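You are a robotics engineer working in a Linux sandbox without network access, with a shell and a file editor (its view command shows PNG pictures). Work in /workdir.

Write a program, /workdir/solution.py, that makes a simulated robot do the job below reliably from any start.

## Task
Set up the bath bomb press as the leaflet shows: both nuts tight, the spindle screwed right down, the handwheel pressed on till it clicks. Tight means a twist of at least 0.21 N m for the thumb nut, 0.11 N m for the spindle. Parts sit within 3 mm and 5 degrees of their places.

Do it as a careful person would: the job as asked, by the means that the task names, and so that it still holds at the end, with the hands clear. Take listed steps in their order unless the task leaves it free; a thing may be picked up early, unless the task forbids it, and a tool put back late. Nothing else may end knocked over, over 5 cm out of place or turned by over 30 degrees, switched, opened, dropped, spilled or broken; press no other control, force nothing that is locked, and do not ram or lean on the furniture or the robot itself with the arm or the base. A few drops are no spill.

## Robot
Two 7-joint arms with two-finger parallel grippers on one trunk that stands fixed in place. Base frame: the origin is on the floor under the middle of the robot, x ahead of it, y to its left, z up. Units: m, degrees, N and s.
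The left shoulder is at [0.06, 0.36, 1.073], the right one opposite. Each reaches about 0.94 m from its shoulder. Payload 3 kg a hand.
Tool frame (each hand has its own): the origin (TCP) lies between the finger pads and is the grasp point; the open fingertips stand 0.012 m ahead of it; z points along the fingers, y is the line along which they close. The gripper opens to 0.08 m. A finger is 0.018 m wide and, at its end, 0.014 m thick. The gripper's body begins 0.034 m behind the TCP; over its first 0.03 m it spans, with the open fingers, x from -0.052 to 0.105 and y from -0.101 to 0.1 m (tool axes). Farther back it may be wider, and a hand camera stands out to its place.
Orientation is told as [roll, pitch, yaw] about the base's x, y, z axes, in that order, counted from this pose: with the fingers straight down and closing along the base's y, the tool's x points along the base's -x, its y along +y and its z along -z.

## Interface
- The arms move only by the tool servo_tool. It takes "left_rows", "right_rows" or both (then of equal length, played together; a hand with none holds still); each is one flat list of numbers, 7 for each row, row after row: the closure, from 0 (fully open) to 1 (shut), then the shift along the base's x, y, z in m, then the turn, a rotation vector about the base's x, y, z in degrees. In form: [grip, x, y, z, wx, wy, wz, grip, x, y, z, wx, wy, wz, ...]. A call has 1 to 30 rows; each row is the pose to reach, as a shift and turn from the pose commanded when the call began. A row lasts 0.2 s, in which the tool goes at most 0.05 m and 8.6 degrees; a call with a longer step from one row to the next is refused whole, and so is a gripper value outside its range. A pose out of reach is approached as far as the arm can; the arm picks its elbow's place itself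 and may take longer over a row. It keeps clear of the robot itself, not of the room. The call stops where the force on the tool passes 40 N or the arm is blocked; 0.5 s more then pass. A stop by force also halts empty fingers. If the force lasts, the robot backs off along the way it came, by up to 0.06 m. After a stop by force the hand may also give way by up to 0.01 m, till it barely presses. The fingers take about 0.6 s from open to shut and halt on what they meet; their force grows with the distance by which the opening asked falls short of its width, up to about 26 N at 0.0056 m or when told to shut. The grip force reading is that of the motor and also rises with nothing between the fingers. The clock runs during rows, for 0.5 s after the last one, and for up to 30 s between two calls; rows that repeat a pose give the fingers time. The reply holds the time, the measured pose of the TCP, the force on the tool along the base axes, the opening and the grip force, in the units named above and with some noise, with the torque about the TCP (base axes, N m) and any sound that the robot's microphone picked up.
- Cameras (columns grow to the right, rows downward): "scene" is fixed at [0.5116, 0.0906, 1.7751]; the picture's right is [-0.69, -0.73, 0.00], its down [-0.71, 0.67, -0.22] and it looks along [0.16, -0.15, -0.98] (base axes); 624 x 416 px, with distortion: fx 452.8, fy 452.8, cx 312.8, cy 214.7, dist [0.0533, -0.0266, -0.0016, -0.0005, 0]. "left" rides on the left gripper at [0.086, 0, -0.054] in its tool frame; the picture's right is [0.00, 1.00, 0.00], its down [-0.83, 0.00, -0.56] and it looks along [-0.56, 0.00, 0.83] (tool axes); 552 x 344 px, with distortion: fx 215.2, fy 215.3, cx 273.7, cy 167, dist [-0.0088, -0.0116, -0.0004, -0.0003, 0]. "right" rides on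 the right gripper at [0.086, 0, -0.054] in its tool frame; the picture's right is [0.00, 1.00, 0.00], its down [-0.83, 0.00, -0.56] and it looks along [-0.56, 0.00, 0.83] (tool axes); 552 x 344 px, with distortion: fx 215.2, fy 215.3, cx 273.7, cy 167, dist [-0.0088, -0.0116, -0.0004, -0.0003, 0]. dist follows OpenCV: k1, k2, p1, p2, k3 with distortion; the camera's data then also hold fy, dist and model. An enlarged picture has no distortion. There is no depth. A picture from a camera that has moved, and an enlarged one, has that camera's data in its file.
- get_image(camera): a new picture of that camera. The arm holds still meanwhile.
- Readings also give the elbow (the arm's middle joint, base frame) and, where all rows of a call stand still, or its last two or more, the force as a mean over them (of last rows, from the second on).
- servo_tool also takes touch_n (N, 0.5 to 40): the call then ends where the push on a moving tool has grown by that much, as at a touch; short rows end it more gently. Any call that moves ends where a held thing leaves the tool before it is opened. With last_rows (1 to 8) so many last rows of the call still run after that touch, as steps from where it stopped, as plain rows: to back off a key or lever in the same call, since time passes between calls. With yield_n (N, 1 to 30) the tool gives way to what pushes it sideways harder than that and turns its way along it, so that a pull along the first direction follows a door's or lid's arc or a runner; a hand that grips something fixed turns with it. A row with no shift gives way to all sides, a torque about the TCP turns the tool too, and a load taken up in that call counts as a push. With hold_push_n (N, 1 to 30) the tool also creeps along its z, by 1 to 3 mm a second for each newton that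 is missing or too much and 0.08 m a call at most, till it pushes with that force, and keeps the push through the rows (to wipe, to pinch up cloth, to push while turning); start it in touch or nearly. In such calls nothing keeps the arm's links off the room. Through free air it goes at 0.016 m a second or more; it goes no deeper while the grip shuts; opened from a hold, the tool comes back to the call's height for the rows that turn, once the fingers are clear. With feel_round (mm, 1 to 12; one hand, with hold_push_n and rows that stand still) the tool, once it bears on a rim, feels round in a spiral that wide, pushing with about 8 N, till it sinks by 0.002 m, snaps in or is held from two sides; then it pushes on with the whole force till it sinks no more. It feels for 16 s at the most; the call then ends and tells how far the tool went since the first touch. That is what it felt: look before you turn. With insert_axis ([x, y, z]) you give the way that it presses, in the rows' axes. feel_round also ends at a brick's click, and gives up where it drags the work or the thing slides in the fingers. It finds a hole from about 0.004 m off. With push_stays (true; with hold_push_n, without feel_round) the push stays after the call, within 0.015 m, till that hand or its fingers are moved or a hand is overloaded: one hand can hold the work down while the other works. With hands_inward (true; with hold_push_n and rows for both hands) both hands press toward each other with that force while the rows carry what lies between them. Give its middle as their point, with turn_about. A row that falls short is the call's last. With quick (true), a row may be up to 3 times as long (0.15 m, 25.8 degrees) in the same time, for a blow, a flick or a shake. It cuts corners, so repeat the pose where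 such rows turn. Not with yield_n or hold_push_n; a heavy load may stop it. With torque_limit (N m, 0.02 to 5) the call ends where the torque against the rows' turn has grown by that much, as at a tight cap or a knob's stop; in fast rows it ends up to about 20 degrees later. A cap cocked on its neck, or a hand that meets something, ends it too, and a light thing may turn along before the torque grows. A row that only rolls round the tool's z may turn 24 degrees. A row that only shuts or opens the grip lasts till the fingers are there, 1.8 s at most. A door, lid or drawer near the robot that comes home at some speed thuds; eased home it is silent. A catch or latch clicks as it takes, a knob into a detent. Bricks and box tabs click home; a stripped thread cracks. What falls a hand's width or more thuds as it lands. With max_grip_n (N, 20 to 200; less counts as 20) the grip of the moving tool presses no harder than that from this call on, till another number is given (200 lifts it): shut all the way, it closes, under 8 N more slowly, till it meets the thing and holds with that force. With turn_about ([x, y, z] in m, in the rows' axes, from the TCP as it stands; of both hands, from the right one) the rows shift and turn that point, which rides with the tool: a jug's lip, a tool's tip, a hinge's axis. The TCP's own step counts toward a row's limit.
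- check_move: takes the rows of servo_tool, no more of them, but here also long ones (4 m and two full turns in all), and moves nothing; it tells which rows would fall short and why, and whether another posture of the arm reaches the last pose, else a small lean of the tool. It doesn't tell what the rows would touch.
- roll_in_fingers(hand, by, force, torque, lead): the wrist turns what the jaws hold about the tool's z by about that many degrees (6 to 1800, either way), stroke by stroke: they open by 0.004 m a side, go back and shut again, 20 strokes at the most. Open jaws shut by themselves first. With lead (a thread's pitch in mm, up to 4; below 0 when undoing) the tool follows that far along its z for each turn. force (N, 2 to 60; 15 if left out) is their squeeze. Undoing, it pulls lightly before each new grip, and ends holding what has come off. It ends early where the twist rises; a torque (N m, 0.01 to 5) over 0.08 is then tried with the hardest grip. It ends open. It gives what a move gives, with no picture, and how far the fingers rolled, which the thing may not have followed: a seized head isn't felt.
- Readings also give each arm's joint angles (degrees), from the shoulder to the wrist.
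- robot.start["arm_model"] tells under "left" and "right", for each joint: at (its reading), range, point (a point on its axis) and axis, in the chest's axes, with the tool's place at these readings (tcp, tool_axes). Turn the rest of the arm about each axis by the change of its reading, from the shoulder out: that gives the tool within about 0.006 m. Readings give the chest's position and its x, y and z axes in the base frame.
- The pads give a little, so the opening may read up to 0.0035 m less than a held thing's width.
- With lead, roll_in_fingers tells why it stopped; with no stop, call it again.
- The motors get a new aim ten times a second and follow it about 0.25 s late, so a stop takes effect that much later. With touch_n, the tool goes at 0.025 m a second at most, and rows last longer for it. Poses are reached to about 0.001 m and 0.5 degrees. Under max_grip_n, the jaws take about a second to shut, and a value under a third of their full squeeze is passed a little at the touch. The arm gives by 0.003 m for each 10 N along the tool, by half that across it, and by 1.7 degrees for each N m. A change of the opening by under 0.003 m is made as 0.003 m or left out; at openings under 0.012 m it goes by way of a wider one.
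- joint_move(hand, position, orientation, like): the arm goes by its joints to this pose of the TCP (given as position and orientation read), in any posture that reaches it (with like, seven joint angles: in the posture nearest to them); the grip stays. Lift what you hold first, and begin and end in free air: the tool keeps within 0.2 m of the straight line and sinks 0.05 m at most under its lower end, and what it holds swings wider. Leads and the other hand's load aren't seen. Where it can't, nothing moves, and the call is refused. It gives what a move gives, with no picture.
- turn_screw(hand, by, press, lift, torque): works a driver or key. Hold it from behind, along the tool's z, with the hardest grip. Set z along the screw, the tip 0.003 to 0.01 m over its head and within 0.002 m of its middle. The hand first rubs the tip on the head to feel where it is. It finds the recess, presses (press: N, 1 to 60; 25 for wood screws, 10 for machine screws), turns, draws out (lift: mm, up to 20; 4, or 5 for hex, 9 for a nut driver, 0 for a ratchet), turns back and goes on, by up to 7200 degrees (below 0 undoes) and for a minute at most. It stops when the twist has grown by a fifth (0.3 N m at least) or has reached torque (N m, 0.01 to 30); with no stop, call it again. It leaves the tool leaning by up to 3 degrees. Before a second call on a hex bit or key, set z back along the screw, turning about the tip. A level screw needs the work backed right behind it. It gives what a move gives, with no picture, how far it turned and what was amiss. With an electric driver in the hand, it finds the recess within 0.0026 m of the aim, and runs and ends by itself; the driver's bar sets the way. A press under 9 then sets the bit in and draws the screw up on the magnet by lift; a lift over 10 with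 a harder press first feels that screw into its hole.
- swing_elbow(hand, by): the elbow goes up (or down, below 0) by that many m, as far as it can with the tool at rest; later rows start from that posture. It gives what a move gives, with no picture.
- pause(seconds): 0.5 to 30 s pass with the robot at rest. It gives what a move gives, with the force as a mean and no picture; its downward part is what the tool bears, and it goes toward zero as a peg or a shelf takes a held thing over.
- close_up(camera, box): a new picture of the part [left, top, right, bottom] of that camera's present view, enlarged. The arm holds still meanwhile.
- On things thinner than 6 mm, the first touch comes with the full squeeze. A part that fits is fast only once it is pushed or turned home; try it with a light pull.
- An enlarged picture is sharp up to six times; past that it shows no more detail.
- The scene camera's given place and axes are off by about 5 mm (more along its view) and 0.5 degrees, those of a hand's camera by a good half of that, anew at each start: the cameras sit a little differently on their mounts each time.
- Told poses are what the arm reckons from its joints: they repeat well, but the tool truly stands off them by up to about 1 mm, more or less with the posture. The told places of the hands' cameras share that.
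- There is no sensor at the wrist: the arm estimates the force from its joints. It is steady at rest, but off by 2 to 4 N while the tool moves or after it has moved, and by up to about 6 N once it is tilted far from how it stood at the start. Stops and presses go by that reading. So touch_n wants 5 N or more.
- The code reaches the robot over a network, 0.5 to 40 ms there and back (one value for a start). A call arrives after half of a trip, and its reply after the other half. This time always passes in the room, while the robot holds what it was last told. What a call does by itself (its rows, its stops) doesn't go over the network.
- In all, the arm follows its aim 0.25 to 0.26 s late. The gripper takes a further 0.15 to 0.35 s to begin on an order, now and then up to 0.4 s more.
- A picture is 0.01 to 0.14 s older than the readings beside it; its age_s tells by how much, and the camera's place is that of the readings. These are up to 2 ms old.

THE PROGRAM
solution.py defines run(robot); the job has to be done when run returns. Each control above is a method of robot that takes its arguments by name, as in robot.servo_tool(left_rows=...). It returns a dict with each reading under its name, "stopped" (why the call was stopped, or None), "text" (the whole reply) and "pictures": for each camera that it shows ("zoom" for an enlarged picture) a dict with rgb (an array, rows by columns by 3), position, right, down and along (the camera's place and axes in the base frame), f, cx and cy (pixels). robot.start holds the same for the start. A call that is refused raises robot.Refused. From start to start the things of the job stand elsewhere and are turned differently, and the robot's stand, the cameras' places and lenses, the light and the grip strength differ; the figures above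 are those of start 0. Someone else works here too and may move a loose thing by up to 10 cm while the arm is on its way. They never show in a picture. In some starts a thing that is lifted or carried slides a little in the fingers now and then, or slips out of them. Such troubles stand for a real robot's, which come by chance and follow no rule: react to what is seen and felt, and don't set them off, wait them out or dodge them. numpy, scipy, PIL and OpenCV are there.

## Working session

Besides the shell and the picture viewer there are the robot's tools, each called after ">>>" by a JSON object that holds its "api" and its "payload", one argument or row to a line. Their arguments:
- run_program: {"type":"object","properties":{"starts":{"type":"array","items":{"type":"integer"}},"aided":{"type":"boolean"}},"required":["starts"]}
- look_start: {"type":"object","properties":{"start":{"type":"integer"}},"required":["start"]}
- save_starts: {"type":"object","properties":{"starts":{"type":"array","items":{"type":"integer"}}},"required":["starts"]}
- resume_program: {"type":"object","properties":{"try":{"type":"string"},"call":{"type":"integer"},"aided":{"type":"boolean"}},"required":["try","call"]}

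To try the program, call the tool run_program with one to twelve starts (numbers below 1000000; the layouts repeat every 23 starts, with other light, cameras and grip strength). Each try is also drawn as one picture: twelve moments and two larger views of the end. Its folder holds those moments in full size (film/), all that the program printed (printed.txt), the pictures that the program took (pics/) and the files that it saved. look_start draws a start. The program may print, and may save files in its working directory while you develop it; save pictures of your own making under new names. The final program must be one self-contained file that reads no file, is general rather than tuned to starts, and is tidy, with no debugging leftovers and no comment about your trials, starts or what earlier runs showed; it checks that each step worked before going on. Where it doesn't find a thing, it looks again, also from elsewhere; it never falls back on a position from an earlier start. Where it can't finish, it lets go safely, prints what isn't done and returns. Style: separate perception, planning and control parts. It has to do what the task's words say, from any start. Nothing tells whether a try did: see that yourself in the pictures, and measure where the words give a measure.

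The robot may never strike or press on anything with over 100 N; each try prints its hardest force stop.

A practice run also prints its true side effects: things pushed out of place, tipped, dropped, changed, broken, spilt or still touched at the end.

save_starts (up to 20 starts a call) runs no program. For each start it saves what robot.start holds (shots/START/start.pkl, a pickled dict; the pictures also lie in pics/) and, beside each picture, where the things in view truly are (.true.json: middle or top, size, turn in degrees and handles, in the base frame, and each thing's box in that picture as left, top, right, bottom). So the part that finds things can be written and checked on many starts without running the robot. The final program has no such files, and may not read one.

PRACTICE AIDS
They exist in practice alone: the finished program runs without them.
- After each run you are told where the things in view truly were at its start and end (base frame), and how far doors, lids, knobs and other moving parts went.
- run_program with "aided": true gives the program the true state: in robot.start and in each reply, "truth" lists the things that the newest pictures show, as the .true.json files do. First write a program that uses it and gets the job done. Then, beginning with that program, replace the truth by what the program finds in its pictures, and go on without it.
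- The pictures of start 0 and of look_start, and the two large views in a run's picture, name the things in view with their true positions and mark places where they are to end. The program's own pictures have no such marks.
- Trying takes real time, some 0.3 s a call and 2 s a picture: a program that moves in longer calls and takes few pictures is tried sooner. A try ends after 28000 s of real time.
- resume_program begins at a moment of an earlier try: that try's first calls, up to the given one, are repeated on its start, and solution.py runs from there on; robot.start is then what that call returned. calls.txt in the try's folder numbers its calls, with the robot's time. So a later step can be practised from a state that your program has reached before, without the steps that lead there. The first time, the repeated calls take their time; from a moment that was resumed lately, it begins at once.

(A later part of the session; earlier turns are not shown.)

```bash
cd /workdir && cat src/p4_planning.py 2>/dev/null || ls src
```

```text
# ======================================================================================
# Planning
# ======================================================================================

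SIDES = {'left': 1, 'right': -1}
SHOULDERS = {hand: np.array([0.06, 0.36 * side, 1.073]) for hand, side in SIDES.items()}
UPPER_ARM, FOREARM, WRIST_OFFSET, HAND_LENGTH, ARM_RADIUS = 0.3266, 0.3928, 0.088, 0.207, 0.06
FOREARM_CRANK = np.radians(12.1)
DOWN = np.diag([-1.0, 1, -1, 1])
CAMERA_PLACE = np.array([0.086, 0, -0.054])
FULL_OPENING = 0.08
APPROACH = 0.04
OVER_PARTS, OVER_POSTS = TABLE + 0.11, TABLE + 0.25
RING_PINCH, RING_HOVER, RING_OPENING = np.array([0, 0.028, 0.027]), 0.012, 0.02
FINGER_POINTS = np.vstack([solid.skin(4 * MM)[0] for solid in FINGER.solids])
PALM_POINTS = np.vstack([solid.skin(8 * MM)[0] for solid in PALM.solids])

# Where a thing may be pinched: the height on its axis and its width there (mm), and a cost.
# skew: how the jaws lie to the axis; twist: by how much they turn the thing as they shut.
Pinch = namedtuple('Pinch', 'height width cost skew twist along', defaults=(0, 0, 0, 0))
PINCHES = {
    CUP: [Pinch(22, 51)],
    SLEEVE: [Pinch(46, 59)],
    PLUNGER: [Pinch(60, 22), Pinch(20, 51, 0.5)],
    CROSSBAR: [Pinch(11, 30), Pinch(11, 30, 1, along=-25), Pinch(11, 30, 1, along=25)],
    NUT: [Pinch(13.5, 29.2), Pinch(2, 29.2, 1.5), Pinch(7.5, 15, 2, skew=90)],
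    SPINDLE: [Pinch(44, 27.6), Pinch(25, 11, 0.3), Pinch(16, 11, 0.6), Pinch(7, 11, 1.2), Pinch(32, 64, 1, skew=90),
              *(pinch for side in (-1, 1) for pinch in (
                  Pinch(44, 31.5, 1, skew=22 * side), Pinch(32, 64.5, 2.5, skew=76 * side),
                  Pinch(18, 11, 1.2, twist=20 * side), Pinch(7, 11, 1.6, twist=14 * side),
                  Pinch(7, 11, 2, twist=28 * side), Pinch(8, 11, 3, twist=42 * side)))],
    WHEEL: [Pinch(21, 53.6), Pinch(15, 53.6, 1.5), Pinch(12.7, 25.3, 2, skew=90)],
    HOLDER: [Pinch(42, 27)],
}
PAD_WIDTH, FINGER_GAPS = 18, ((5, 0), (2.5, 1.2))
EXTRA_MOVE_COST, LAST_SLACK = 2.0, 2.6
EDGE_ROOM, POST_BERTH, HEIGHT_STEP = 0.16, 0.055, 0.03

Posture = namedtuple('Posture', 'reach swivel bend roll spine')
Grasps = namedtuple('Grasps', 'grips openings costs holds widths', defaults=(None, None))
Move = namedtuple('Move', 'cost hand pick twist width opening target final')


def upright(point, yaw):
    """The tool pointing straight down."""
    return shift(point) @ about(Z, yaw) @ DOWN


def nearer_hand(point):
    return min(SIDES, key=lambda hand: length(point - SHOULDERS[hand]))


def posture(hand, tools):
    """The arm with its elbow up: shoulder to wrist, the last three joints, and points inside it."""
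    ahead = axis_of(tools)
    joint = origin(tools) - HAND_LENGTH * ahead
    forearm = joint - SHOULDERS[hand]
    usual = unit(np.cross(ahead, np.cross(Z, forearm)))
    for _ in range(6):
        out = forearm - dot(forearm, ahead)[..., None] * ahead
        # A wrist that is nearly straight doesn't swivel round, but bends backward.
        out = unit(out + 4 * np.maximum(0, 0.3 - length(out))[..., None] * usual)
        wrist = joint - WRIST_OFFSET * out
        reach, along = length(wrist - SHOULDERS[hand]), unit(wrist - SHOULDERS[hand])
        up = unit(Z - along * along[..., 2:])
        dip = np.arccos(np.clip((FOREARM ** 2 + reach ** 2 - UPPER_ARM ** 2) / (2 * FOREARM * reach), -1, 1))[..., None]
        forearm = np.cos(dip + FOREARM_CRANK) * along - np.sin(dip + FOREARM_CRANK) * up
    front = -axis_of(tools, 0)
    roll = -SIDES[hand] * np.degrees(np.arctan2(dot(np.cross(out, front), ahead), dot(out, front)))
    bulge = wrist - 0.07 * SIDES[hand] * np.cross(out, ahead)
    elbow = wrist - FOREARM * (np.cos(dip) * along - np.sin(dip) * up) + 0.04 * SIDES[hand] * np.cross(up, along)
    spine = np.stack([joint, bulge, bulge - 0.1 * forearm, *(wrist - s * forearm for s in (0, 0.1, 0.2)), elbow], -2)
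    return Posture(reach, angle_between(out, usual), angle_between(forearm, ahead), (roll + 225) % 360 - 225, spine)


def reachable(arm, slack=0.0):
    steady = (arm.bend > 24 - 6 * slack) & (arm.swivel < 145) | (arm.swivel < 30 * slack)
    return (steady & (arm.reach > 0.35 - 0.03 * slack) & (arm.reach < 0.70 + 0.019 * min(slack, 1))
            & (np.abs(arm.roll + 45) < 148 + 12 * slack))


def finger_points(opening):
    return np.vstack([to_world(finger.pose, FINGER_POINTS) for finger in fingers(np.eye(4), opening)])


def nearest(points, things, cap):
    """For each set of points, its distance from the nearest of the things, up to a cap."""
    flat = points.reshape(-1, 3)
    columns = np.ascontiguousarray(flat.T)
    least, most = columns.min(1), columns.max(1)
    distances = np.full(len(flat), float(cap))
    for thing in things:
        for solid in thing.shape.solids:
            corners = to_world(thing.pose, solid.corners)
            low, high = corners.min(0) - cap, corners.max(0) + cap
            if (low < most).all() and (high > least).all():
                close = np.flatnonzero(((columns > low[:, None]) & (columns < high[:, None])).all(0))
                distances[close] = np.minimum(distances[close], solid.distance(to_local(thing.pose, flat[close])))
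    return distances.reshape(points.shape[:-1]).min(-1)


def room(hand, tools, opening, things, cap, held=None):
    """How far the hand stays from the ground, and how far from everything else."""
    boards = [thing for thing in things if thing.shape is BOARD]
    rest = [thing for thing in things if thing.shape is not BOARD]
    tips = finger_points(opening)
    if held is not None:
        tips = np.vstack([tips, to_world(held.pose, held.shape.skin)])
    ground, beside = [], []
    for batch in np.array_split(tools, len(tools) // 40 + 1):
        parts = ((to_world(batch, tips), 0), (to_world(batch, PALM_POINTS), 3 * MM),
                 (posture(hand, batch).spine, ARM_RADIUS + 0.01))
        ground.append(np.min([np.minimum(points[..., 2].min(-1) - TABLE, nearest(points, boards, cap + margin)) - margin
                              for points, margin in parts], 0))
        beside.append(np.min([nearest(points, rest, cap + margin) - margin for points, margin in parts], 0))
    return np.concatenate(ground), np.concatenate(beside)


def blend(hand, start, end, shares):
    """Poses on the way between two others, with the wrist rolling within its range."""
    shares = np.asarray(shares)[:, None]
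    ahead = unit(axis_of(start) + shares * (axis_of(end) - axis_of(start)))
    tools = turn(swing(axis_of(start), ahead)) @ start
    tools[:, :3, 3] = origin(start) + shares * (origin(end) - origin(start))
    first, last = posture(hand, np.array([start, end])).roll
    return tools @ about(Z, SIDES[hand] * (posture(hand, tools).roll - first - shares[:, 0] * (last - first)))


def leg(hand, start, end, step, degrees=7):
    """Poses from just after the start to the end, at most a step apart."""
    count = max(1, int(np.ceil(length(origin(end) - origin(start)) / step)))
    while True:
        tools = blend(hand, start, end, np.arange(count + 1) / count)
        if count > 200 or max(length(turn_between(a, b)) for a, b in zip(tools, tools[1:])) <= degrees:
            return tools[1:]
        count += 1 + count // 5


def at_height(pose, height):
    return shift(np.maximum(0, height - origin(pose)[..., 2:]) * Z) @ pose


def parking(hand):
    return upright(np.array([0.42, 0.36 * SIDES[hand], 1.13]), 0)


def arm_things(hand, tool, opening):
    """A hand and its forearm, as things that are in the way."""
    links = [Thing(LINK, shift(point)) for point in posture(hand, tool).spine]
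    return [*fingers(tool, opening), Thing(PALM, tool), *links]


def swerves(hand, start, end, held, things):
    """Poses by way of which a carried part passes beside a post, and not over it."""
    first, last = (to_world(tool, held.centre) * (1, 1, 0) for tool in (start, end))
    along = unit(last - first)
    across = np.cross(Z, along) * np.sign(-along[1] or 1)
    for stand in (thing for thing in things if thing.shape is STAND):
        for post in to_world(stand.pose, np.outer(POSTS, MM * X)) - first:
            if 0.04 < post @ along < length(last - first) - 0.04 and abs(post @ across) < 0.8 * POST_BERTH:
                beside = blend(hand, start, end, [post @ along / length(last - first)])[0]
                return [shift((post @ across + side * POST_BERTH) * across) @ beside
                        for side in ((1, -1) if post @ across < 0.02 else (-1, 1))]
    return []


def lowered(tools, floor, clear):
    """A level path whose earlier part is sunk toward a floor, as far as it stays clear."""
    sunk, sinking = np.zeros(len(tools)), np.arange(len(tools) - 1)
    for depth in np.arange(HEIGHT_STEP, origin(tools[0])[2] - floor + MM, HEIGHT_STEP):
        if len(sinking):
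            sinking = sinking[clear(shift(-depth * Z) @ tools[sinking])]
            sunk[sinking] = depth
    sunk = np.minimum.accumulate(np.minimum(sunk, np.roll(sunk, -1)))
    for k in reversed(range(len(sunk) - 1)):
        sunk[k] = min(sunk[k], sunk[k + 1] + HEIGHT_STEP)
    return shift(-np.outer(sunk, Z)) @ tools


def route(hand, start, end, opening, things, held=None, slack=1.0):
    """The corners of a clear path that goes up, across and down, and keeps a load low; None if there is none."""
    def clear(tools):
        gaps = np.min(room(hand, tools, opening, things, 0.02, held), 0)
        return reachable(posture(hand, tools), slack) & (gaps > 0.018)

    middle = (origin(start) + origin(end)) / 2 - SHOULDERS[hand]
    detours = [[], [upright(SHOULDERS[hand] * (1, 1, 0) + 0.6 * toward(heading(middle)), heading(middle))]]
    lowest = min(origin(start)[2], origin(end)[2])
    if held is not None:
        detours = [[pose] for pose in swerves(hand, start, end, held, things)] + detours
    elif length((origin(end) - origin(start))[:2]) > 0.03:
        lowest = max(lowest, OVER_PARTS)
    for detour in detours:
        for height in np.arange(lowest, 1.16, HEIGHT_STEP):
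            corners = [at_height(pose, height) for pose in (start, *detour, end)]
            tools = np.concatenate([leg(hand, a, b, 0.02) for a, b in zip(corners, corners[1:])])
            if reachable(posture(hand, tools), slack).all() and clear(tools).all():
                if held is not None:
                    tools = lowered(tools, origin(start)[2], clear)
                    corners = [at_height(start, origin(tools[0])[2]), *tools]
                return [*corners, end]
    return route(hand, start, end, opening, things, held, LAST_SLACK) if slack < LAST_SLACK else None


def side_view(hand, point, things):
    """A tool pose near its parking place from which the idle hand sees a point from the side; or None."""
    away, yaw = grid((0.40, 0.45, 0.50), heading(point - origin(parking(hand))) + np.array([0, -12, 12])).T
    eyes = point - away[:, None] * unit(toward(yaw) - 0.36 * Z)
    tools = shift(eyes) @ about(Z, yaw) @ about(Y, -25) @ DOWN @ shift(-CAMERA_PLACE)
    usable = reachable(posture(hand, tools)) & (np.min(room(hand, tools, FULL_OPENING, things, 0.06), 0) > 0.055)
    return next(iter(tools[usable]), None)


def viewpoints(hand, thing, things, distance, start, count):
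    """Tool poses from which the camera sees the thing well, from different sides."""
    yaw, lean, slant, away = grid(np.arange(0, 360, 15), (0, 20), (25, 38), distance * np.array([1, 1.3, 1.7, 2.2])).T
    sights = np.sin(np.radians(lean + slant))[:, None] * toward(yaw) - np.cos(np.radians(lean + slant))[:, None] * Z
    eyes = thing.centre - away[:, None] * sights
    tools = shift(eyes) @ about(Z, yaw) @ about(Y, -lean) @ DOWN @ shift(-CAMERA_PLACE)
    arm = posture(hand, tools)
    usable = reachable(arm) & (origin(tools)[:, 2] > OVER_PARTS - 5 * MM)
    usable[usable] = np.min(room(hand, tools[usable], FULL_OPENING, things, 0.025), 0) > 0.022
    points = to_world(thing.pose, thing.shape.skin[::max(1, len(thing.shape.skin) // 40)])
    others = [other for other in things if other is not thing and other.shape is not BOARD]
    scores = np.full(len(tools), -np.inf)
    for k in np.flatnonzero(usable):
        hidden = [np.zeros(len(points)), *(other.hides(points, eyes[k]) for other in others)]
        scores[k] = -2 * np.any(hidden, 0).mean()
    scores -= 0.6 * away / distance + 0.01 * lean + 0.003 * np.abs(arm.roll - posture(hand, start).roll) - 0.004 * slant
    chosen = []
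    while len(chosen) < count and np.isfinite(scores.max()):
        best = scores.argmax()
        chosen.append(tools[best])
        scores -= 2 * np.maximum(0, 1 - angle_between(sights, sights[best]) / 55)
    chosen.sort(key=lambda tool: posture(hand, tool).roll)
    return min(chosen, chosen[::-1], key=lambda tools: sum(length(turn_between(start, tool)) for tool in tools[:1]))


def spins(shape):
    """The turns about its axis after which a shape is held and fitted just the same."""
    return about(Z, np.arange(0, 360, {CROSSBAR: 180, SPINDLE: 5}.get(shape, 7.5)))


@functools.cache
def grasps(shape):
    """The kinds of grasp on a shape, as tool poses in its frame: grips before the jaws shut, and holds after."""
    kinds = []
    for height, width, cost, skew, twist, along in PINCHES[shape]:
        pinch = shift(MM * np.array([along, 0, height])) @ about(X, [skew + twist, skew])
        span = (width + PAD_WIDTH * abs(np.sin(np.radians(twist)))) / np.cos(np.radians(twist))
        shut, apart = finger_points((span + 2) * MM), finger_points((span + 8) * MM)
        way_in = np.vstack([apart - back * Z for back in np.arange(0, APPROACH, 0.012)] + [PALM_POINTS + 3 * MM * Z])
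        for pitch, back in grid(np.arange(-172.5, 181, 7.5), (0, 3, 6, 9)):
            if (skew or twist) and abs(abs(pitch) - 90) > 45:
                continue
            grip, hold = pinch @ about(Y, pitch) @ DOWN @ shift(-back * MM * Z)
            gripping, coming = (shape.distance(to_world(grip, points)).min() for points in (shut, way_in))
            if gripping > -0.5 * MM and coming > 2 * MM:
                kinds += [(grip, (span + 2 * gap) * MM, cost + (back / 11) ** 3 + risk, hold, width * MM)
                          for gap, risk in FINGER_GAPS]
    return Grasps(*map(np.array, zip(*kinds)))


class Site:
    """The cost of each grasp and spin for one hand on a thing at one pose.

    Costs start out hopeful, and the costly test for room is made only on request.
    """

    def __init__(self, hand, shape, pose, things, kinds):
        self.hand, self.things, self.openings = hand, things, kinds.openings
        self.tools = (pose @ spins(shape)) @ kinds.grips[:, None]
        lean, cant = angle_between(axis_of(self.tools), -Z), np.abs(angle_between(axis_of(self.tools, 1), Z) - 90)
        self.costs = (lean / 45) ** 2 + (cant / 25) ** 2 + kinds.costs[:, None] / 2
        sane = (lean < 62) & (cant < 30)
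        arm = posture(hand, self.tools[sane])
        strain = 0.3 * np.maximum(0, (arm.reach - 0.66) / 0.04) ** 2 + 0.15 * ((arm.roll + 20) / 120) ** 2
        strain += 1.5 * ~reachable(arm) + 150 * np.maximum(0, arm.reach - 0.709)
        self.costs[sane] += np.where(reachable(arm, slack=0.85), strain, np.inf)
        self.costs[sane] += 2 * ~reachable(posture(hand, at_height(self.tools[sane], OVER_POSTS)), slack=1)
        self.costs[~sane] = np.inf
        self.tested = ~np.isfinite(self.costs)

    def test(self, kinds):
        """Tests the best spins of these kinds; tells whether the first kind's was settled before."""
        best = self.costs[kinds].argmin(1)
        settled = self.tested[kinds[0], best[0]]
        fresh = ~self.tested[kinds, best]
        for opening in np.unique(self.openings[kinds[fresh]]):
            chosen = tuple(np.array([kinds, best])[:, fresh & (self.openings[kinds] == opening)])
            self.tested[chosen] = True
            for back in (0, APPROACH / 2, APPROACH):
                tools = self.tools[chosen] @ shift(-back * Z)
                ground, beside = room(self.hand, tools, opening, self.things, 0.012)
                tightness = 2 * (1 - beside / 0.012) ** 2 + 0.5 * np.maximum(0, 1 - ground / 0.004)
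                self.costs[chosen] += np.where(np.minimum(ground, beside) > 1.5 * MM, 0 if back else tightness, np.inf)
                chosen = tuple(np.array(chosen)[:, np.isfinite(self.costs[chosen])])
                if not len(chosen[0]):
                    break
        return settled

    def tool(self, kind):
        return self.tools[kind, self.costs[kind].argmin()]


def cheapest(sites, limit=12):
    """The cost and kind of the best grasp that works at all of these sites."""
    while True:
        totals = sum(site.costs.min(1) for site in sites)
        kinds = np.argsort(totals)[:24]
        kinds = kinds[totals[kinds] < limit]
        if not len(kinds):
            return np.inf, None
        if all([site.test(kinds) for site in sites]):
            return totals[kinds[0]], kinds[0]


def squared_up(thing):
    """The thing's pose; if it is round, spun so that its y axis lies level."""
    axis = axis_of(thing.pose)
    if thing.shape is CROSSBAR:
        return thing.pose
    return shift(origin(thing.pose)) @ about(Z, heading(axis)) @ about(Y, angle_between(axis, Z))


def resting_spots(part, scene):
    """Places to put a part down: in the open on a board, back from the table's edge, the nearest first."""
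    boards = scene.loose(BOARD)
    offsets = grid(np.arange(-0.07, 0.071, 0.01), np.arange(-0.07, 0.071, 0.01), [0.01])
    spots = np.vstack([np.zeros((0, 3)), *(to_world(board.pose, offsets) for board in boards)])
    free = nearest(spots[:, None] + 0.01 * Z, [thing for thing in scene.others(part) if thing not in boards], 0.1)
    spots, free = spots[free > part.shape.radius + 0.01], free[free > part.shape.radius + 0.01]
    if not len(spots):
        return []
    merits = free - 2 * np.maximum(0, EDGE_ROOM - to_local(scene.edge.pose, spots)[:, 0])
    far = [np.maximum(length((spots - shoulder)[:, :2]), 0.68) for shoulder in SHOULDERS.values()]
    chosen = {np.argmax(merits - distance) for distance in (*far, np.maximum(*far), 0.7 * length(spots - part.centre))}
    return sorted(spots[list(chosen)], key=lambda spot: length(spot - part.centre))


def resting_poses(part, scene, tilt=None):
    """Poses at which a part may be put down to take it afresh: upright or on its side, unless a tilt is given."""
    shape, spots = part.shape, resting_spots(part, scene)
    ways = about(Z, np.arange(0, 360, 45)) @ about(Y, {NUT: 102, WHEEL: 97}.get(shape, 90) if tilt is None else tilt)
    if shape is CROSSBAR:
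        ways = about(Z, np.arange(0, 180, 45))
    elif tilt is None and shape is not SPINDLE:
        ways = np.array([np.eye(4), *ways])
    return [shift(spot) @ pose for pose in grounded(shape, ways) for spot in spots]


def plan_move(part, goal, scene):
    """The next move that brings a part toward its goal, directly or by way of rests, or else into the open; or None."""
    kinds, others = grasps(part.shape), scene.others(part)

    def sites(pose, grips=kinds.holds):
        askew = np.abs(axis_of(grips, 1)[:, 2]) > 0.1
        usable = Grasps(grips, kinds.openings, np.where(askew & (pose is goal), np.inf, kinds.costs))
        return {hand: Site(hand, part.shape, pose, others, usable) for hand in SIDES}

    def link(first, second, limit):
        options = [(*cheapest([first[hand], second[hand]], limit), hand) for hand in SIDES]
        return min(options, key=lambda option: option[0])

    def first_move(ends, target, limit):
        cost, kind, hand = link(picks, ends, limit)
        if kind is None:
            return None
        pick, twist = picks[hand].tool(kind), relative(kinds.holds[kind], kinds.grips[kind])
        return Move(cost, hand, pick, twist, kinds.widths[kind], kinds.openings[kind], target, target is goal)

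    picks = sites(squared_up(part), kinds.grips)
    if all(cheapest([site])[1] is None for site in picks.values()):
        return None
    best, move, stops = 18, None, []
    for target in (goal, *resting_poses(part, scene)):
        standing = axis_of(target)[2] > 0.9
        toll = 0
        if target is not goal:
            way, turned = length(origin(target) - origin(part.pose)), angle_between(axis_of(target), axis_of(part.pose))
            toll = EXTRA_MOVE_COST * (1 if standing or part.shape is SPINDLE else 2) + 4 * way + turned / 200
        if stops and best < toll + 1:
            continue
        ends = sites(target)
        onward = min((toll + rest + link(ends, stop, best - toll - rest)[0] for stop, rest in stops), default=0)
        if standing and len(stops) < 3 and np.isfinite(onward):
            stops.append((ends, onward))
        if better := first_move(ends, target, best - onward):
            best, move = better.cost + onward, better
    if move is None:
        tilt = 90 * round(angle_between(axis_of(part.pose), Z) / 90)
        targets = (target for target in resting_poses(part, scene, tilt) if length(origin(target) - part.centre) > 0.05)
        move = next(filter(None, (first_move(sites(target), target, 12) for target in targets)), None)
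    return move


def plan_placing(hand, held, opening, target, things):
    """The tool pose that brings a held part to its target, as it now sits in the fingers; or None."""
    kinds = Grasps(np.linalg.inv(held.pose)[None], np.array([opening]), np.zeros(1))
    site = Site(hand, held.shape, target, things, kinds)
    return None if cheapest([site])[1] is None else site.tool(0)


def sidestep(hand, shape, guide):
    """Where to pause beside a guide that the held part would hide from straight above."""
    across = axis_of(guide.pose, 1)
    return (shape is CROSSBAR) * 0.04 * across * np.sign(across @ (SHOULDERS[hand] - guide.centre))


def can_slide(thing, slide, things, edge, inset):
    """Whether a board or the stand slides this far without touching anything or nearing the table's edge."""
    plate = to_world(thing.pose, thing.shape.solids[0].skin(0.012)[0])
    plate = plate[plate[:, 2] < TABLE + 2 * MM] + 6 * MM * Z
    needed = min(8 * MM, nearest(plate, things, 0.01) - MM)
    return (to_local(edge.pose, plate + slide)[:, 0].min() >= min(inset, to_local(edge.pose, plate)[:, 0].min())
            and nearest(plate + slide, things, 0.01) > needed
            and nearest(plate + np.outer(spaced(0, 1, 0.05), slide)[:, None], things, 0.01).min() > needed)


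def stand_slide(stand, things, edge, hand):
    """The least slide that lets this hand work straight down on both posts, and either hand fill the ring.

    As far as may be, it also keeps the posts out of the arm's way to a spindle that lies far off.
    """
    slides = grid(np.arange(-0.2, 0.021, 0.005), np.arange(-0.2, 0.201, 0.005), [0])
    ring = origin(stand.pose) + slides
    posts = ring[:, None] + np.outer(POSTS, MM * axis_of(stand.pose, 0)) - SHOULDERS[hand]
    excess = np.maximum(length(posts[..., :2]).max(1) - 0.765,
                        np.max([length((ring - shoulder)[:, :2]) for shoulder in SHOULDERS.values()], 0) - 0.78)
    costs = length(slides) + 10 * np.maximum(excess, 0)
    for lane in (thing.centre - SHOULDERS[hand] for thing in things if thing.shape is SPINDLE):
        if length(lane[:2]) > 0.83:
            costs += 3 * np.maximum(0, 0.18 - np.abs(posts @ toward(heading(lane) + 90)).min(1))
    others = [thing for thing in things if thing is not stand]
    return next((slide for slide in slides[costs.argsort()] if can_slide(stand, slide, others, edge, 0.012)), 0 * X)


def board_slide(board, things, edge):
    """The longest slide toward the robot that the board has room for."""
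    others = [thing for thing in things if thing.shape in (BOARD, STAND) and thing is not board]
    slides = grid(np.arange(-0.08, 0, 0.005), (0, -0.01, 0.01, -0.02, 0.02, -0.03, 0.03), [0])
    return next((slide for slide in slides if can_slide(board, slide, others, edge, -0.03)), np.zeros(3))


def plan_drag(handle, slide, things, moving):
    """The hand, tool pose and opening that drag a board by its holder, or the stand by its ring's wall; or None."""
    if handle.shape is STAND:
        side, cant, pitch = grid((-1, 1), (0, -4, 4), (0, -4, 4, -8, 8)).T
        pinches = shift(np.outer(side, RING_PINCH * Y) + (RING_PINCH + RING_HOVER) * Z)
        grips = pinches @ about(X, cant) @ about(Y, pitch) @ DOWN
        kinds, obstacles = Grasps(grips, np.full(len(grips), RING_OPENING), (cant ** 2 + pitch ** 2) / 32), things
    else:
        kinds, obstacles = grasps(HOLDER), [thing for thing in things if thing is not handle]
    hand = nearer_hand(origin(handle.pose))
    site = Site(hand, handle.shape, handle.pose, obstacles, kinds)
    site.costs += 1 - np.abs(axis_of(site.tools, 1) @ unit(slide))
    while (kind := cheapest([site])[1]) is not None:
        way = shift(np.outer(np.linspace(0.1, 1, 10), slide)) @ site.tool(kind)
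        beside = room(hand, way, kinds.openings[kind], [thing for thing in things if thing not in moving], 0.01)[1]
        if reachable(posture(hand, way), slack=0.75).all() and beside.min() > 3 * MM:
            return hand, site.tool(kind), kinds.openings[kind]
        site.costs[kind, site.costs[kind].argmin()] = np.inf
    return None


def plan_overhead(point, opening, things, hands):
    """The first of these hands that reaches a point straight from above, with its tool pose; or None."""
    for hand in hands:
        tools = upright(point, heading(point - SHOULDERS[hand]) + SIDES[hand] * np.array([-30, 0, -60, 30, -90, 60]))
        for tool in tools[reachable(posture(hand, tools), slack=0.75)]:
            if np.min(room(hand, tool[None], opening, things, 0.01)) > 2 * MM:
                return hand, tool
    return None


def aligned(part, goal):
    """The goal, spun as near as may be to how the part is turned now."""
    if part.shape is CROSSBAR:
        return min(goal @ spins(CROSSBAR), key=lambda pose: length(turn_between(part.pose, pose)))
    pose = turn(swing(axis_of(part.pose), axis_of(goal))) @ part.pose
    return shift(origin(goal) - origin(pose)) @ pose


def misfit(part, goal):
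    """How far a part is from its goal: sideways, upward, and in angle."""
    offset = origin(part.pose) - origin(goal)
    return length(offset[:2]), offset[2], length(turn_between(part.pose, aligned(part, goal)))
```

```bash
cd /workdir && cat src/p6_task.py
```

```text
# ======================================================================================
# The job
# ======================================================================================

# Heights are those of the part's underside over the table: where it meets its guide,
# where it comes to rest when let go, and where it ends up.
Step = namedtuple('Step', 'name shape guide along entry rest seat lead torque', defaults=(None, None))
STEPS = [
    Step('cup in the ring', CUP, STAND, 0, 20, 14, 14),
    Step('sleeve over the cup', SLEEVE, CUP, 0, 46, 20, 20),
    Step('plunger in the sleeve', PLUNGER, SLEEVE, 0, 77, 46, 46),
    Step('crossbar on the posts', CROSSBAR, STAND, 0, 165, 135, 135),
    Step('first thumb nut tight', NUT, STAND, POSTS[0], 165, 154.5, 147, 1.25, 0.21),
    Step('second thumb nut tight', NUT, STAND, POSTS[1], 165, 154.5, 147, 1.25, 0.21),
    Step('spindle screwed down', SPINDLE, CROSSBAR, 0, 152, 130, 120, 1.75, 0.11),
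    Step('handwheel pressed on', WHEEL, SPINDLE, 0, 184, 174, 173),
]
SCREW_GRIPS = {NUT: 0.0155, SPINDLE: 0.051}
CLOSE_FITS = (NUT, SPINDLE, WHEEL)
TORQUE_MARGINS = (0.09, 0.07, 0.05)
ATTEMPTS = 6
AWKWARD = 7


class Job:
    def __init__(self, robot):
        self.robot, self.scene = robot, Scene()
        self.arms = {hand: Arm(robot, hand) for hand in SIDES}
        self.last_seen, self.close_views = {}, []
        self.board_home = self.taken_from = None

    # ---- Moving and looking ----

    def park(self, arm):
        if not arm.parked:
            arm.travel(parking(arm.hand), self.scene.things)

    def use(self, hand):
        """This arm, once the other is out of its way."""
        for arm in self.arms.values():
            if arm.hand != hand:
                self.park(arm)
        return self.arms[hand]

    def hands(self):
        """Both hands, the one at work first."""
        return sorted(SIDES, key=lambda hand: self.arms[hand].parked)

    def views_of(self, thing, distance=0.17, count=2, margin=0.025, hand=None):
        """Pictures of a thing from different sides, with the hand that is at work if it is near enough."""
        far = {name: length(thing.centre - SHOULDERS[name]) + 0.08 * arm.parked for name, arm in self.arms.items()}
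        arm = self.use(hand or min(far, key=far.get))
        arm.set_opening(max(arm.opening, 0.06))
        views = []
        for tool in viewpoints(arm.hand, thing, self.scene.things, distance, arm.tool, count):
            arm.travel(tool, self.scene.things)
            views.append(arm.look(thing.centre, thing.shape.radius + margin))
        return views

    def overview(self, spot):
        return self.views_of(Thing(BOARD, shift([spot[0], spot[1], TABLE])), distance=0.36, count=3, margin=0.02)

    # ---- Finding things ----

    def survey(self):
        """Finds the stand, the boards and the parts, and calibrates both cameras on them."""
        scene = self.scene = Scene()
        views = []
        for hand, side in SIDES.items():
            arm = self.use(hand)
            arm.set_opening(FULL_OPENING)
            own = []
            for x, y, yaw in ((0.53, 0.25, 0), (0.64, 0.35, -12), (0.66, 0.10, 0)):
                arm.travel(upright(np.array([x, side * y, 1.12]), side * yaw), [])
                own.append(arm.look())
            arm.camera.balance(own)
            views += own
        stand = scene.stand = scene.add(find(STAND, views, scene.things) or self.search(STAND))
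        boards = [board for board in (scene.add(find(BOARD, views, scene.things)) for _ in range(2)) if board]
        scene.add(find(LEAFLET, views, scene.things, (0.9, 1.25, -0.45, 0.45)))
        bare = [view.without(scene.things) for view in views]
        scene.edge = find_table_edge(bare, min(thing.centre[0] for thing in (stand, *boards)) - 0.1)
        wall = scene.add(find_wall(bare, scene.edge))
        for arm in self.arms.values():
            arm.wall = origin(wall.pose)[1]
        close, overviews = [], {}
        for hand in reversed(SIDES):
            close += self.views_of(stand, distance=0.2, count=4, margin=0, hand=hand)
            for board in boards:
                if nearer_hand(board.centre) == hand:
                    overviews[board] = self.overview(board.centre)
        cameras = [arm.camera for arm in self.arms.values()]
        refine([stand], close, scene.things, FLAT, (6, 4, 3, 2, 1.5, 1, 0.7, 0.7), cameras=cameras)
        for board in boards:
            refit(board, overviews[board], scene.things, FLAT, 8 * MM, (0, 90))
        scene.things += find_fixtures(boards, sum(overviews.values(), [])) if boards else []
        boards.sort(key=lambda board: any(rider.shape is RAILS for rider in scene.riders(board)))
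        for shape in (CUP, PLUNGER, CROSSBAR, NUT, NUT, WHEEL, SLEEVE, SPINDLE):
            for board in boards if shape in (CUP, SLEEVE, PLUNGER) else reversed(boards):
                if scene.add(find(shape, overviews[board], scene.things, scene.table_around(board.centre, 0.24))):
                    break

    def candidates(self, shape):
        """What shows up where a thing was last seen, then on the press, and then all over the table."""
        scene = self.scene
        spots = list(grid((0.66, 0.86), (0, 0.22, -0.22, 0.44, -0.44), [TABLE]))
        if shape in self.last_seen:
            last = self.last_seen[shape]
            spots = [last, *sorted(spots, key=lambda spot: length(spot - last))]
        for number, spot in enumerate(spots):
            yield find(shape, self.overview(spot), scene.things, scene.table_around(spot, 0.2))
            if number == 0 and scene.stand:
                yield self.find_on_press(shape, self.views_of(scene.stand, distance=0.24, count=3))

    def find_on_press(self, shape, views):
        return find(shape, views, self.scene.things, around(self.scene.stand.centre, 0.15), press=self.scene.press)

    def search(self, shape):
        for thing in filter(None, self.candidates(shape)):
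            if shape is STAND or self.inspect(self.scene.add(thing)):
                return thing
        raise Trouble(f'the {shape.name} is nowhere to be seen')

    def inspect(self, part):
        """Measures a loose part from close by; forgets it if it is gone. Tells whether it was there."""
        scene = self.scene
        press = scene.press if nearest(part.centre[None], scene.press, 0.05) < 0.04 else ()
        self.close_views = self.views_of(part)
        found = find(part.shape, self.close_views, scene.others(part), around(part.centre, 0.04), part.pose, press)
        if found:
            part.pose = found.pose
        else:
            self.lose(part)
        return bool(found)

    def lose(self, part):
        self.last_seen[part.shape] = part.centre
        self.scene.forget(part)

    def locate(self, shape):
        """A loose part of this shape, freshly measured; of two, the one that lies more in the open."""
        def openness(part):
            return nearest(part.centre[None], self.scene.others(part), 0.05)

        for part in sorted(self.scene.loose(shape), key=openness, reverse=True)[:1]:
            if self.inspect(part):
                return part
        return self.search(shape)

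    def track_down(self, plate, load):
        """Searches round about for the stand or a board that has been moved with its load; returns the views."""
        views = self.overview(plate.centre)
        found = find(plate.shape, views, [thing for thing in self.scene.others(plate) if thing not in load])
        if not found:
            raise Trouble(f'the {plate.shape.name} is not where it was')
        alike = found.pose @ about(Z, np.arange(0, 360, 90 if plate.shape is BOARD else 180))
        plate.pose = min(alike, key=lambda pose: length(turn_between(plate.pose, pose)))
        return views

    def find_stand(self):
        """Measures the stand again, wherever it went, and checks the parts on it."""
        scene, stand = self.scene, self.scene.stand
        before, views = stand.pose, self.views_of(stand, distance=0.22, margin=0.01)
        there = refit(stand, views, scene.things, FLAT, 8 * MM, (0, -6, 6))
        if not there or match(stand, views, scene.things).edges < 0.6:
            views = self.track_down(stand, scene.fitted)
        scene.carry(scene.fitted, stand.pose @ np.linalg.inv(before))
        self.review(views)

    def find_board(self, holder):
        """Measures the board with the holder again, and returns it."""
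        scene = self.scene
        board = min(scene.loose(BOARD), key=lambda board: length(board.centre - holder.centre))
        before, load = board.pose, scene.riders(board)
        if not refit(board, self.overview(board.centre), scene.things, FLAT, 8 * MM):
            self.track_down(board, load)
        scene.carry(load, board.pose @ np.linalg.inv(before))
        return board

    def review(self, views):
        """Reopens the last steps if their parts have left the press, and aren't just hidden by a fallen one."""
        scene = self.scene

        def last_is_gone():
            return scene.fitted and doubtful(match(scene.fitted[-1], views, scene.things, 2))

        if last_is_gone() and self.remaining:
            shape = self.remaining[0].shape
            lost = len(scene.loose(shape)) < sum(step.shape is shape for step in self.remaining)
            if lost and scene.add(self.find_on_press(shape, views)):
                return
        while last_is_gone():
            scene.fitted.pop()

    # ---- Making room ----

    def drag(self, handle, slide, moving):
        """Slides the stand by the wall of its ring, or a board by its holder; tells whether there was a way."""
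        plan = plan_drag(handle, slide, self.scene.things, moving)
        if plan is None:
            return False
        hand, tool, opening = plan
        arm = self.use(hand)
        arm.set_opening(opening)
        arm.travel(tool @ shift(-0.02 * Z), self.scene.things)
        if not refit(handle, [arm.look(origin(tool), 0.07)], self.scene.things, GUIDE):
            raise Trouble(f'the {handle.shape.name} is not where it was')
        if arm.creep(tool):
            raise Trouble(f'the fingers met something above the {handle.shape.name}')
        if handle.shape is STAND:
            arm.creep(shift(-(RING_HOVER + 4 * MM) * Z) @ tool)
            arm.nudge(1.5 * MM * Z)
        arm.set_opening(0)
        start = arm.tool
        if arm.opening > 4 * MM:
            lift = (3 if handle.shape is STAND else 1) * MM * Z
            arm.play(shift(lift) @ leg(hand, start, shift(slide) @ start, 5 * MM), touch_n=32)
            self.scene.carry(moving, shift((origin(arm.tool) - origin(start)) * (1, 1, 0)))
        arm.set_opening(opening)
        arm.nudge(-APPROACH * axis_of(arm.tool))
        return True

    def bring_stand_near(self):
        """Screwing needs the hand straight over the work, so the stand has to be within that reach."""
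        scene = self.scene
        screws = scene.loose(NUT) + scene.loose(SPINDLE)
        hand = nearer_hand(np.mean([thing.centre for thing in screws or [scene.stand]], 0))
        for tolerance in (0.008, 0.012, 0.012, 0.012):
            slide = stand_slide(scene.stand, scene.things, scene.edge, hand)
            if length(slide) < tolerance or not self.drag(scene.stand, slide, [scene.stand]):
                return
            self.find_stand()

    def bring_board_near(self):
        """Slides the board with the holder toward the robot; tells whether it moved."""
        scene = self.scene
        for holder in scene.loose(HOLDER):
            board = self.find_board(holder)
            home, slide = board.centre, board_slide(board, scene.things, scene.edge)
            if length(slide) > 0.01 and self.drag(holder, slide, [board, *scene.riders(board)]):
                self.board_home = home
                self.find_board(holder)
                return True
        return False

    def put_board_back(self):
        holder = self.scene.loose(HOLDER)[0]
        for tolerance in (0.01, 0.02, 0.02):
            board = self.find_board(holder)
            slide = (self.board_home - board.centre) * (1, 1, 0)
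            if length(slide) < tolerance:
                return
            if not self.drag(holder, slide, [board, *self.scene.riders(board)]):
                break
        raise Trouble('the board does not slide back')

    # ---- Handling parts ----

    def goal(self, step, height, guide=None):
        """The pose on the press, at a height in mm, that a step's part is to take."""
        guide = guide or self.scene.stand
        point = to_world(guide.pose, step.along * MM * X)
        return shift([point[0], point[1], TABLE + height * MM]) @ about(Z, heading(axis_of(self.scene.stand.pose, 0)))

    def pick(self, part, move):
        """Grasps a part and lifts it clear, after a last look from just above it."""
        arm, before = self.use(move.hand), part.pose
        arm.set_opening(move.opening)
        arm.travel(move.pick @ shift(-APPROACH * Z), self.scene.things)
        view = arm.look(part.centre, part.shape.radius + 0.02)
        refine([part], [*self.close_views, view], self.scene.things, LOOSE, (1.5, 1, 0.7))
        if absent(match(part, [view], self.scene.things)):
            raise Trouble(f'the {part.shape.name} has been moved')
        tool = part.pose @ relative(before, move.pick)
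        if arm.creep(tool) and length(origin(tool) - origin(arm.tool)) > 3 * MM:
            raise Trouble(f'the fingers met something beside the {part.shape.name}')
        arm.take(part, move.width)
        arm.held.pose = move.twist @ arm.held.pose
        self.lose(part)
        self.taken_from = arm.part.pose
        arm.nudge(0.05 * Z)
        return arm

    def watch(self, arm, change):
        """Pictures, if any, from the idle hand of the part that this arm holds over the press."""
        idle = next(other for other in self.arms.values() if other is not arm)
        point, working = arm.part.centre - 0.02 * Z, arm_things(arm.hand, arm.tool, arm.opening)
        tool = side_view(idle.hand, point, self.scene.things + working)
        if tool is None:
            return []
        idle.set_opening(FULL_OPENING)
        idle.travel(tool, self.scene.things + working)
        view = idle.look(point, 0.065)
        idle.travel(parking(idle.hand), self.scene.things + working)
        view.hands = view.hands + working
        press = [Thing(thing.shape, change @ thing.pose) for thing in self.scene.press]
        return [steadied(view, press, [arm.part])]

    def measure_grip(self, arm, guide):
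        """Sees how the part sits in the fingers; returns its guide as seen from that hand."""
        view = arm.look(arm.part.centre - 0.01 * Z, arm.held.shape.radius + 0.02)
        seen, others = Thing(guide.shape, guide.pose), [arm.part, *self.scene.others(guide)]
        refine([seen], [view], others, GUIDE, (2, 1.5, 1, 0.7, 0.5))
        found = match(seen, [view], others)
        if absent(found):
            raise Trouble('the press is not where it was')
        if found.count < 20 or doubtful(found):
            seen = guide
        aside = self.watch(arm, seen.pose @ np.linalg.inv(guide.pose)) if arm.held.shape in CLOSE_FITS else []
        for views in ([view, *aside], [view])[:1 + len(aside)]:
            pose = gauge(arm.held, views, self.scene.things)
            if pose is not None:
                arm.held.pose = pose
                break
        return seen

    def let_go(self, arm, opening):
        """Opens the fingers and backs away; returns the part where it was left."""
        part = self.scene.add(arm.part)
        arm.release(opening)
        arm.nudge(-APPROACH * axis_of(arm.tool), 0.008)
        return part

    def put_down(self, arm, opening, targets):
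        """Sets the held part down at the first of these resting poses that the hand can reach, or else where it lay."""
        plans = (plan_placing(arm.hand, arm.held, opening, target, self.scene.things) for target in targets)
        back = self.taken_from @ np.linalg.inv(arm.held.pose)
        arm.travel(shift(0.025 * Z) @ next((tool for tool in plans if tool is not None), back), self.scene.things)
        for floor in (TABLE + 0.01, TABLE):
            lowest = to_world(arm.part.pose, arm.held.shape.skin)[:, 2].min()
            if arm.creep(shift((floor - 4 * MM - lowest) * Z) @ arm.tool, touch=7):
                break
        return self.let_go(arm, opening)

    def insert(self, arm, step, opening):
        """Lowers the held part onto its guide, steering by a picture that shows both."""
        things = self.scene.things
        guide = next(thing for thing in self.scene.press if thing.shape is step.guide)
        tool = plan_placing(arm.hand, arm.held, opening, self.goal(step, step.rest, guide), things)
        if tool is None:
            raise Trouble(f'the {step.shape.name} cannot be fitted as it is held')
        hover = shift((step.entry + 15 - step.rest) * MM * Z + sidestep(arm.hand, step.shape, guide)) @ tool

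        def aim(height):
            return aligned(arm.part, self.goal(step, height, seen)) @ np.linalg.inv(arm.held.pose)

        def depth():
            return step.entry - (origin(arm.part.pose)[2] - TABLE) / MM

        enough = step.entry - step.rest - 2.5
        for _ in range(3):
            arm.travel(hover, things)
            seen = self.measure_grip(arm, guide)
            above = aim(step.entry + 5)
            arm.settle(above)
            arm.creep(aim(step.rest - 3), touch=8)
            touching = arm.tool
            if depth() < enough:
                arm.push_down(10, feel_round=3)
            if depth() >= enough:
                return self.let_go(arm, opening)
            arm.settle(touching)
            arm.settle(shift(0.01 * Z) @ above)
        raise Trouble(f'the {step.shape.name} would not go in')

    def bring(self, step):
        """Takes a step's part to its place on the press, by way of rests where need be."""
        for _ in range(5):
            part = self.locate(step.shape)
            move = plan_move(part, self.goal(step, step.rest), self.scene)
            awkward = move is None or move.cost > AWKWARD
            by_board = any(length(part.centre - rails.centre) < 0.22 for rails in self.scene.loose(RAILS))
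            if awkward and by_board and self.board_home is None and self.bring_board_near():
                continue
            if move is None:
                raise Trouble(f'there is no way to take the {step.shape.name}')
            arm = self.pick(part, move)
            if move.final:
                return self.insert(arm, step, move.opening)
            self.put_down(arm, move.opening, [move.target, *resting_poses(part, self.scene)])
        raise Trouble(f'the {step.shape.name} keeps landing badly')

    def sits(self, part, step, highest, slant):
        """Whether a part is seen on its guide, no higher than this (mm) and no more slanted."""
        if not refit(part, self.views_of(part), self.scene.things, LOOSE):
            return False
        aside, above, angle = misfit(part, self.goal(step, step.seat))
        return aside < 7 * MM and -3 * MM < above < (highest - step.seat) * MM and angle < slant

    def stand_over(self, point, opening, part):
        """Brings a hand straight over a point of a part; returns the arm and its pose at that point."""
        plan = plan_overhead(point, opening, self.scene.others(part), self.hands())
        if plan is None:
            raise Trouble(f'no hand can stand over the {part.shape.name}')
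        arm, tool = self.use(plan[0]), plan[1]
        arm.set_opening(opening)
        arm.travel(shift(0.025 * Z) @ tool, self.scene.things)
        return arm, tool

    def tighten(self, part, step):
        """Screws a part down till it stands still under more than the step's torque.

        Where the fingers slide on a part that is down, a smaller margin is tried.
        """
        def height():
            return max(step.seat, (origin(part.pose)[2] - TABLE) / MM)

        def grip_point():
            return origin(self.goal(step, height())) + SCREW_GRIPS[step.shape] * Z

        arm, tool = self.stand_over(grip_point(), PINCHES[step.shape][0].width * MM + 0.012, part)
        margins, stops, rounds_down = list(TORQUE_MARGINS), 0, 0
        for _ in range(9):
            view = arm.look(part.centre, part.shape.radius + 0.01)
            refine([part], [view], self.scene.things, ON_THREAD, (2, 1.5, 1, 0.7))
            if absent(match(part, [view], self.scene.things)):
                raise Trouble(f'the {step.shape.name} is not where it was')
            tool = shift(grip_point() - origin(tool)) @ tool
            if origin(arm.tool)[2] > origin(tool)[2] + 5 * MM and arm.creep(shift(MM * Z) @ tool):
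                raise Trouble(f'the fingers met something beside the {step.shape.name}')
            arm.settle(tool)
            down = height() < step.seat + 0.8
            tight, turned = arm.screw(360 if down else 720, step.lead, step.torque + margins[0])
            part.pose = shift(-min(turned / 360 * step.lead, height() - step.seat) * MM * Z) @ part.pose
            stops = stops + 1 if tight else 0
            if stops >= (1 if down and turned < 45 else 2):
                arm.nudge(APPROACH * Z, 0.008)
                return
            rounds_down += down and not tight
            if rounds_down > 1 and not tight and len(margins) > 1:
                margins.pop(0)
        raise Trouble(f'the {step.shape.name} does not get tight')

    def press_home(self, part):
        """Presses on the handwheel with shut fingers till it clicks."""
        arm, tool = self.stand_over(origin(part.pose) + (WHEEL.solids[0].high + 0.0125) * Z, 0, part)
        arm.creep(shift(-6 * MM * Z) @ tool)
        for force in (18, 26, 30):
            if not self.clicked():
                arm.push_down(force)
        arm.nudge(APPROACH * Z, 0.008)
        if not self.clicked():
            raise Trouble('the handwheel did not click')

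    def clicked(self):
        return any(sound in arm.heard for arm in self.arms.values() for sound in ('snap', 'click'))

    # ---- The steps ----

    def placed(self, step):
        """The step's part, if it is on its guide already, as after a fall or a halt."""
        goal = self.goal(step, step.rest)
        part = next((part for part in self.scene.loose(step.shape) if misfit(part, goal)[0] < 7 * MM), None)
        if part:
            return part if self.sits(part, step, step.entry - 1, 12) else None
        if length((self.last_seen.get(step.shape, X) - origin(goal))[:2]) < 0.03:
            part = Thing(step.shape, goal)
            return self.scene.add(part) if self.sits(part, step, step.entry - 1, 12) else None
        return None

    def carry_out(self, step):
        part = self.placed(step)
        if part is None:
            if step.shape is WHEEL:
                for arm in self.arms.values():
                    arm.heard = ''
            part = self.bring(step)
            if not self.sits(part, step, step.entry - 1, 12):
                raise Trouble(f'the {step.shape.name} is not on its guide')
        if step.lead:
            self.tighten(part, step)
        elif step.shape is WHEEL:
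            self.press_home(part)
        if step.rest != step.seat and not self.sits(part, step, step.seat + 2.5, 7):
            raise Trouble(f'the {step.shape.name} is not right down')
        self.scene.fitted.append(part)

    def next_step(self):
        if self.remaining:
            self.carry_out(self.remaining[0])
        if not self.remaining:
            self.find_stand()

    @property
    def remaining(self):
        return STEPS[len(self.scene.fitted):]

    def recover(self):
        """Frees the hands after trouble, and sees where the press is now."""
        for arm in self.arms.values():
            arm.read(self.robot.pause(seconds=1))
            if arm.held and arm.empty:
                arm.dropped, arm.held = arm.part, None
            if arm.dropped:
                self.last_seen[arm.dropped.shape], arm.dropped = arm.dropped.centre, None
            if arm.held:
                arm.nudge(0.03 * Z)
                self.put_down(arm, min(arm.opening + 0.012, FULL_OPENING), resting_poses(arm.part, self.scene))
            elif origin(arm.tool)[2] < 1.0:
                arm.set_opening(min(arm.opening + 0.008 * (arm.closure == 1), FULL_OPENING))
                arm.nudge(-0.03 * axis_of(arm.tool))
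            else:
                arm.raise_elbow()
        if self.scene.stand:
            self.find_stand()

    def attempt(self, action, *arguments):
        """Runs an action till it succeeds; tells whether it did."""
        for number in range(ATTEMPTS):
            try:
                if number:
                    self.recover()
                action(*arguments)
                return True
            except (Trouble, self.robot.Refused) as trouble:
                print(f'Trouble: {trouble}.')
        return False

    def withdraw(self):
        if any(arm.held for arm in self.arms.values()):
            self.recover()
        for arm in self.arms.values():
            self.park(arm)

    def run(self):
        if self.attempt(self.survey) and self.attempt(self.bring_stand_near):
            for _ in range(2 * len(STEPS)):
                if not self.remaining or not self.attempt(self.next_step):
                    break
        self.attempt(self.withdraw)
        if self.board_home is not None:
            self.attempt(self.put_board_back)
            self.attempt(self.withdraw)
        if self.remaining:
            print('Not done: ' + ', '.join(step.name for step in self.remaining) + '.')
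        else:
            print('The press is set up.')


def run(robot):
    Job(robot).run()
```

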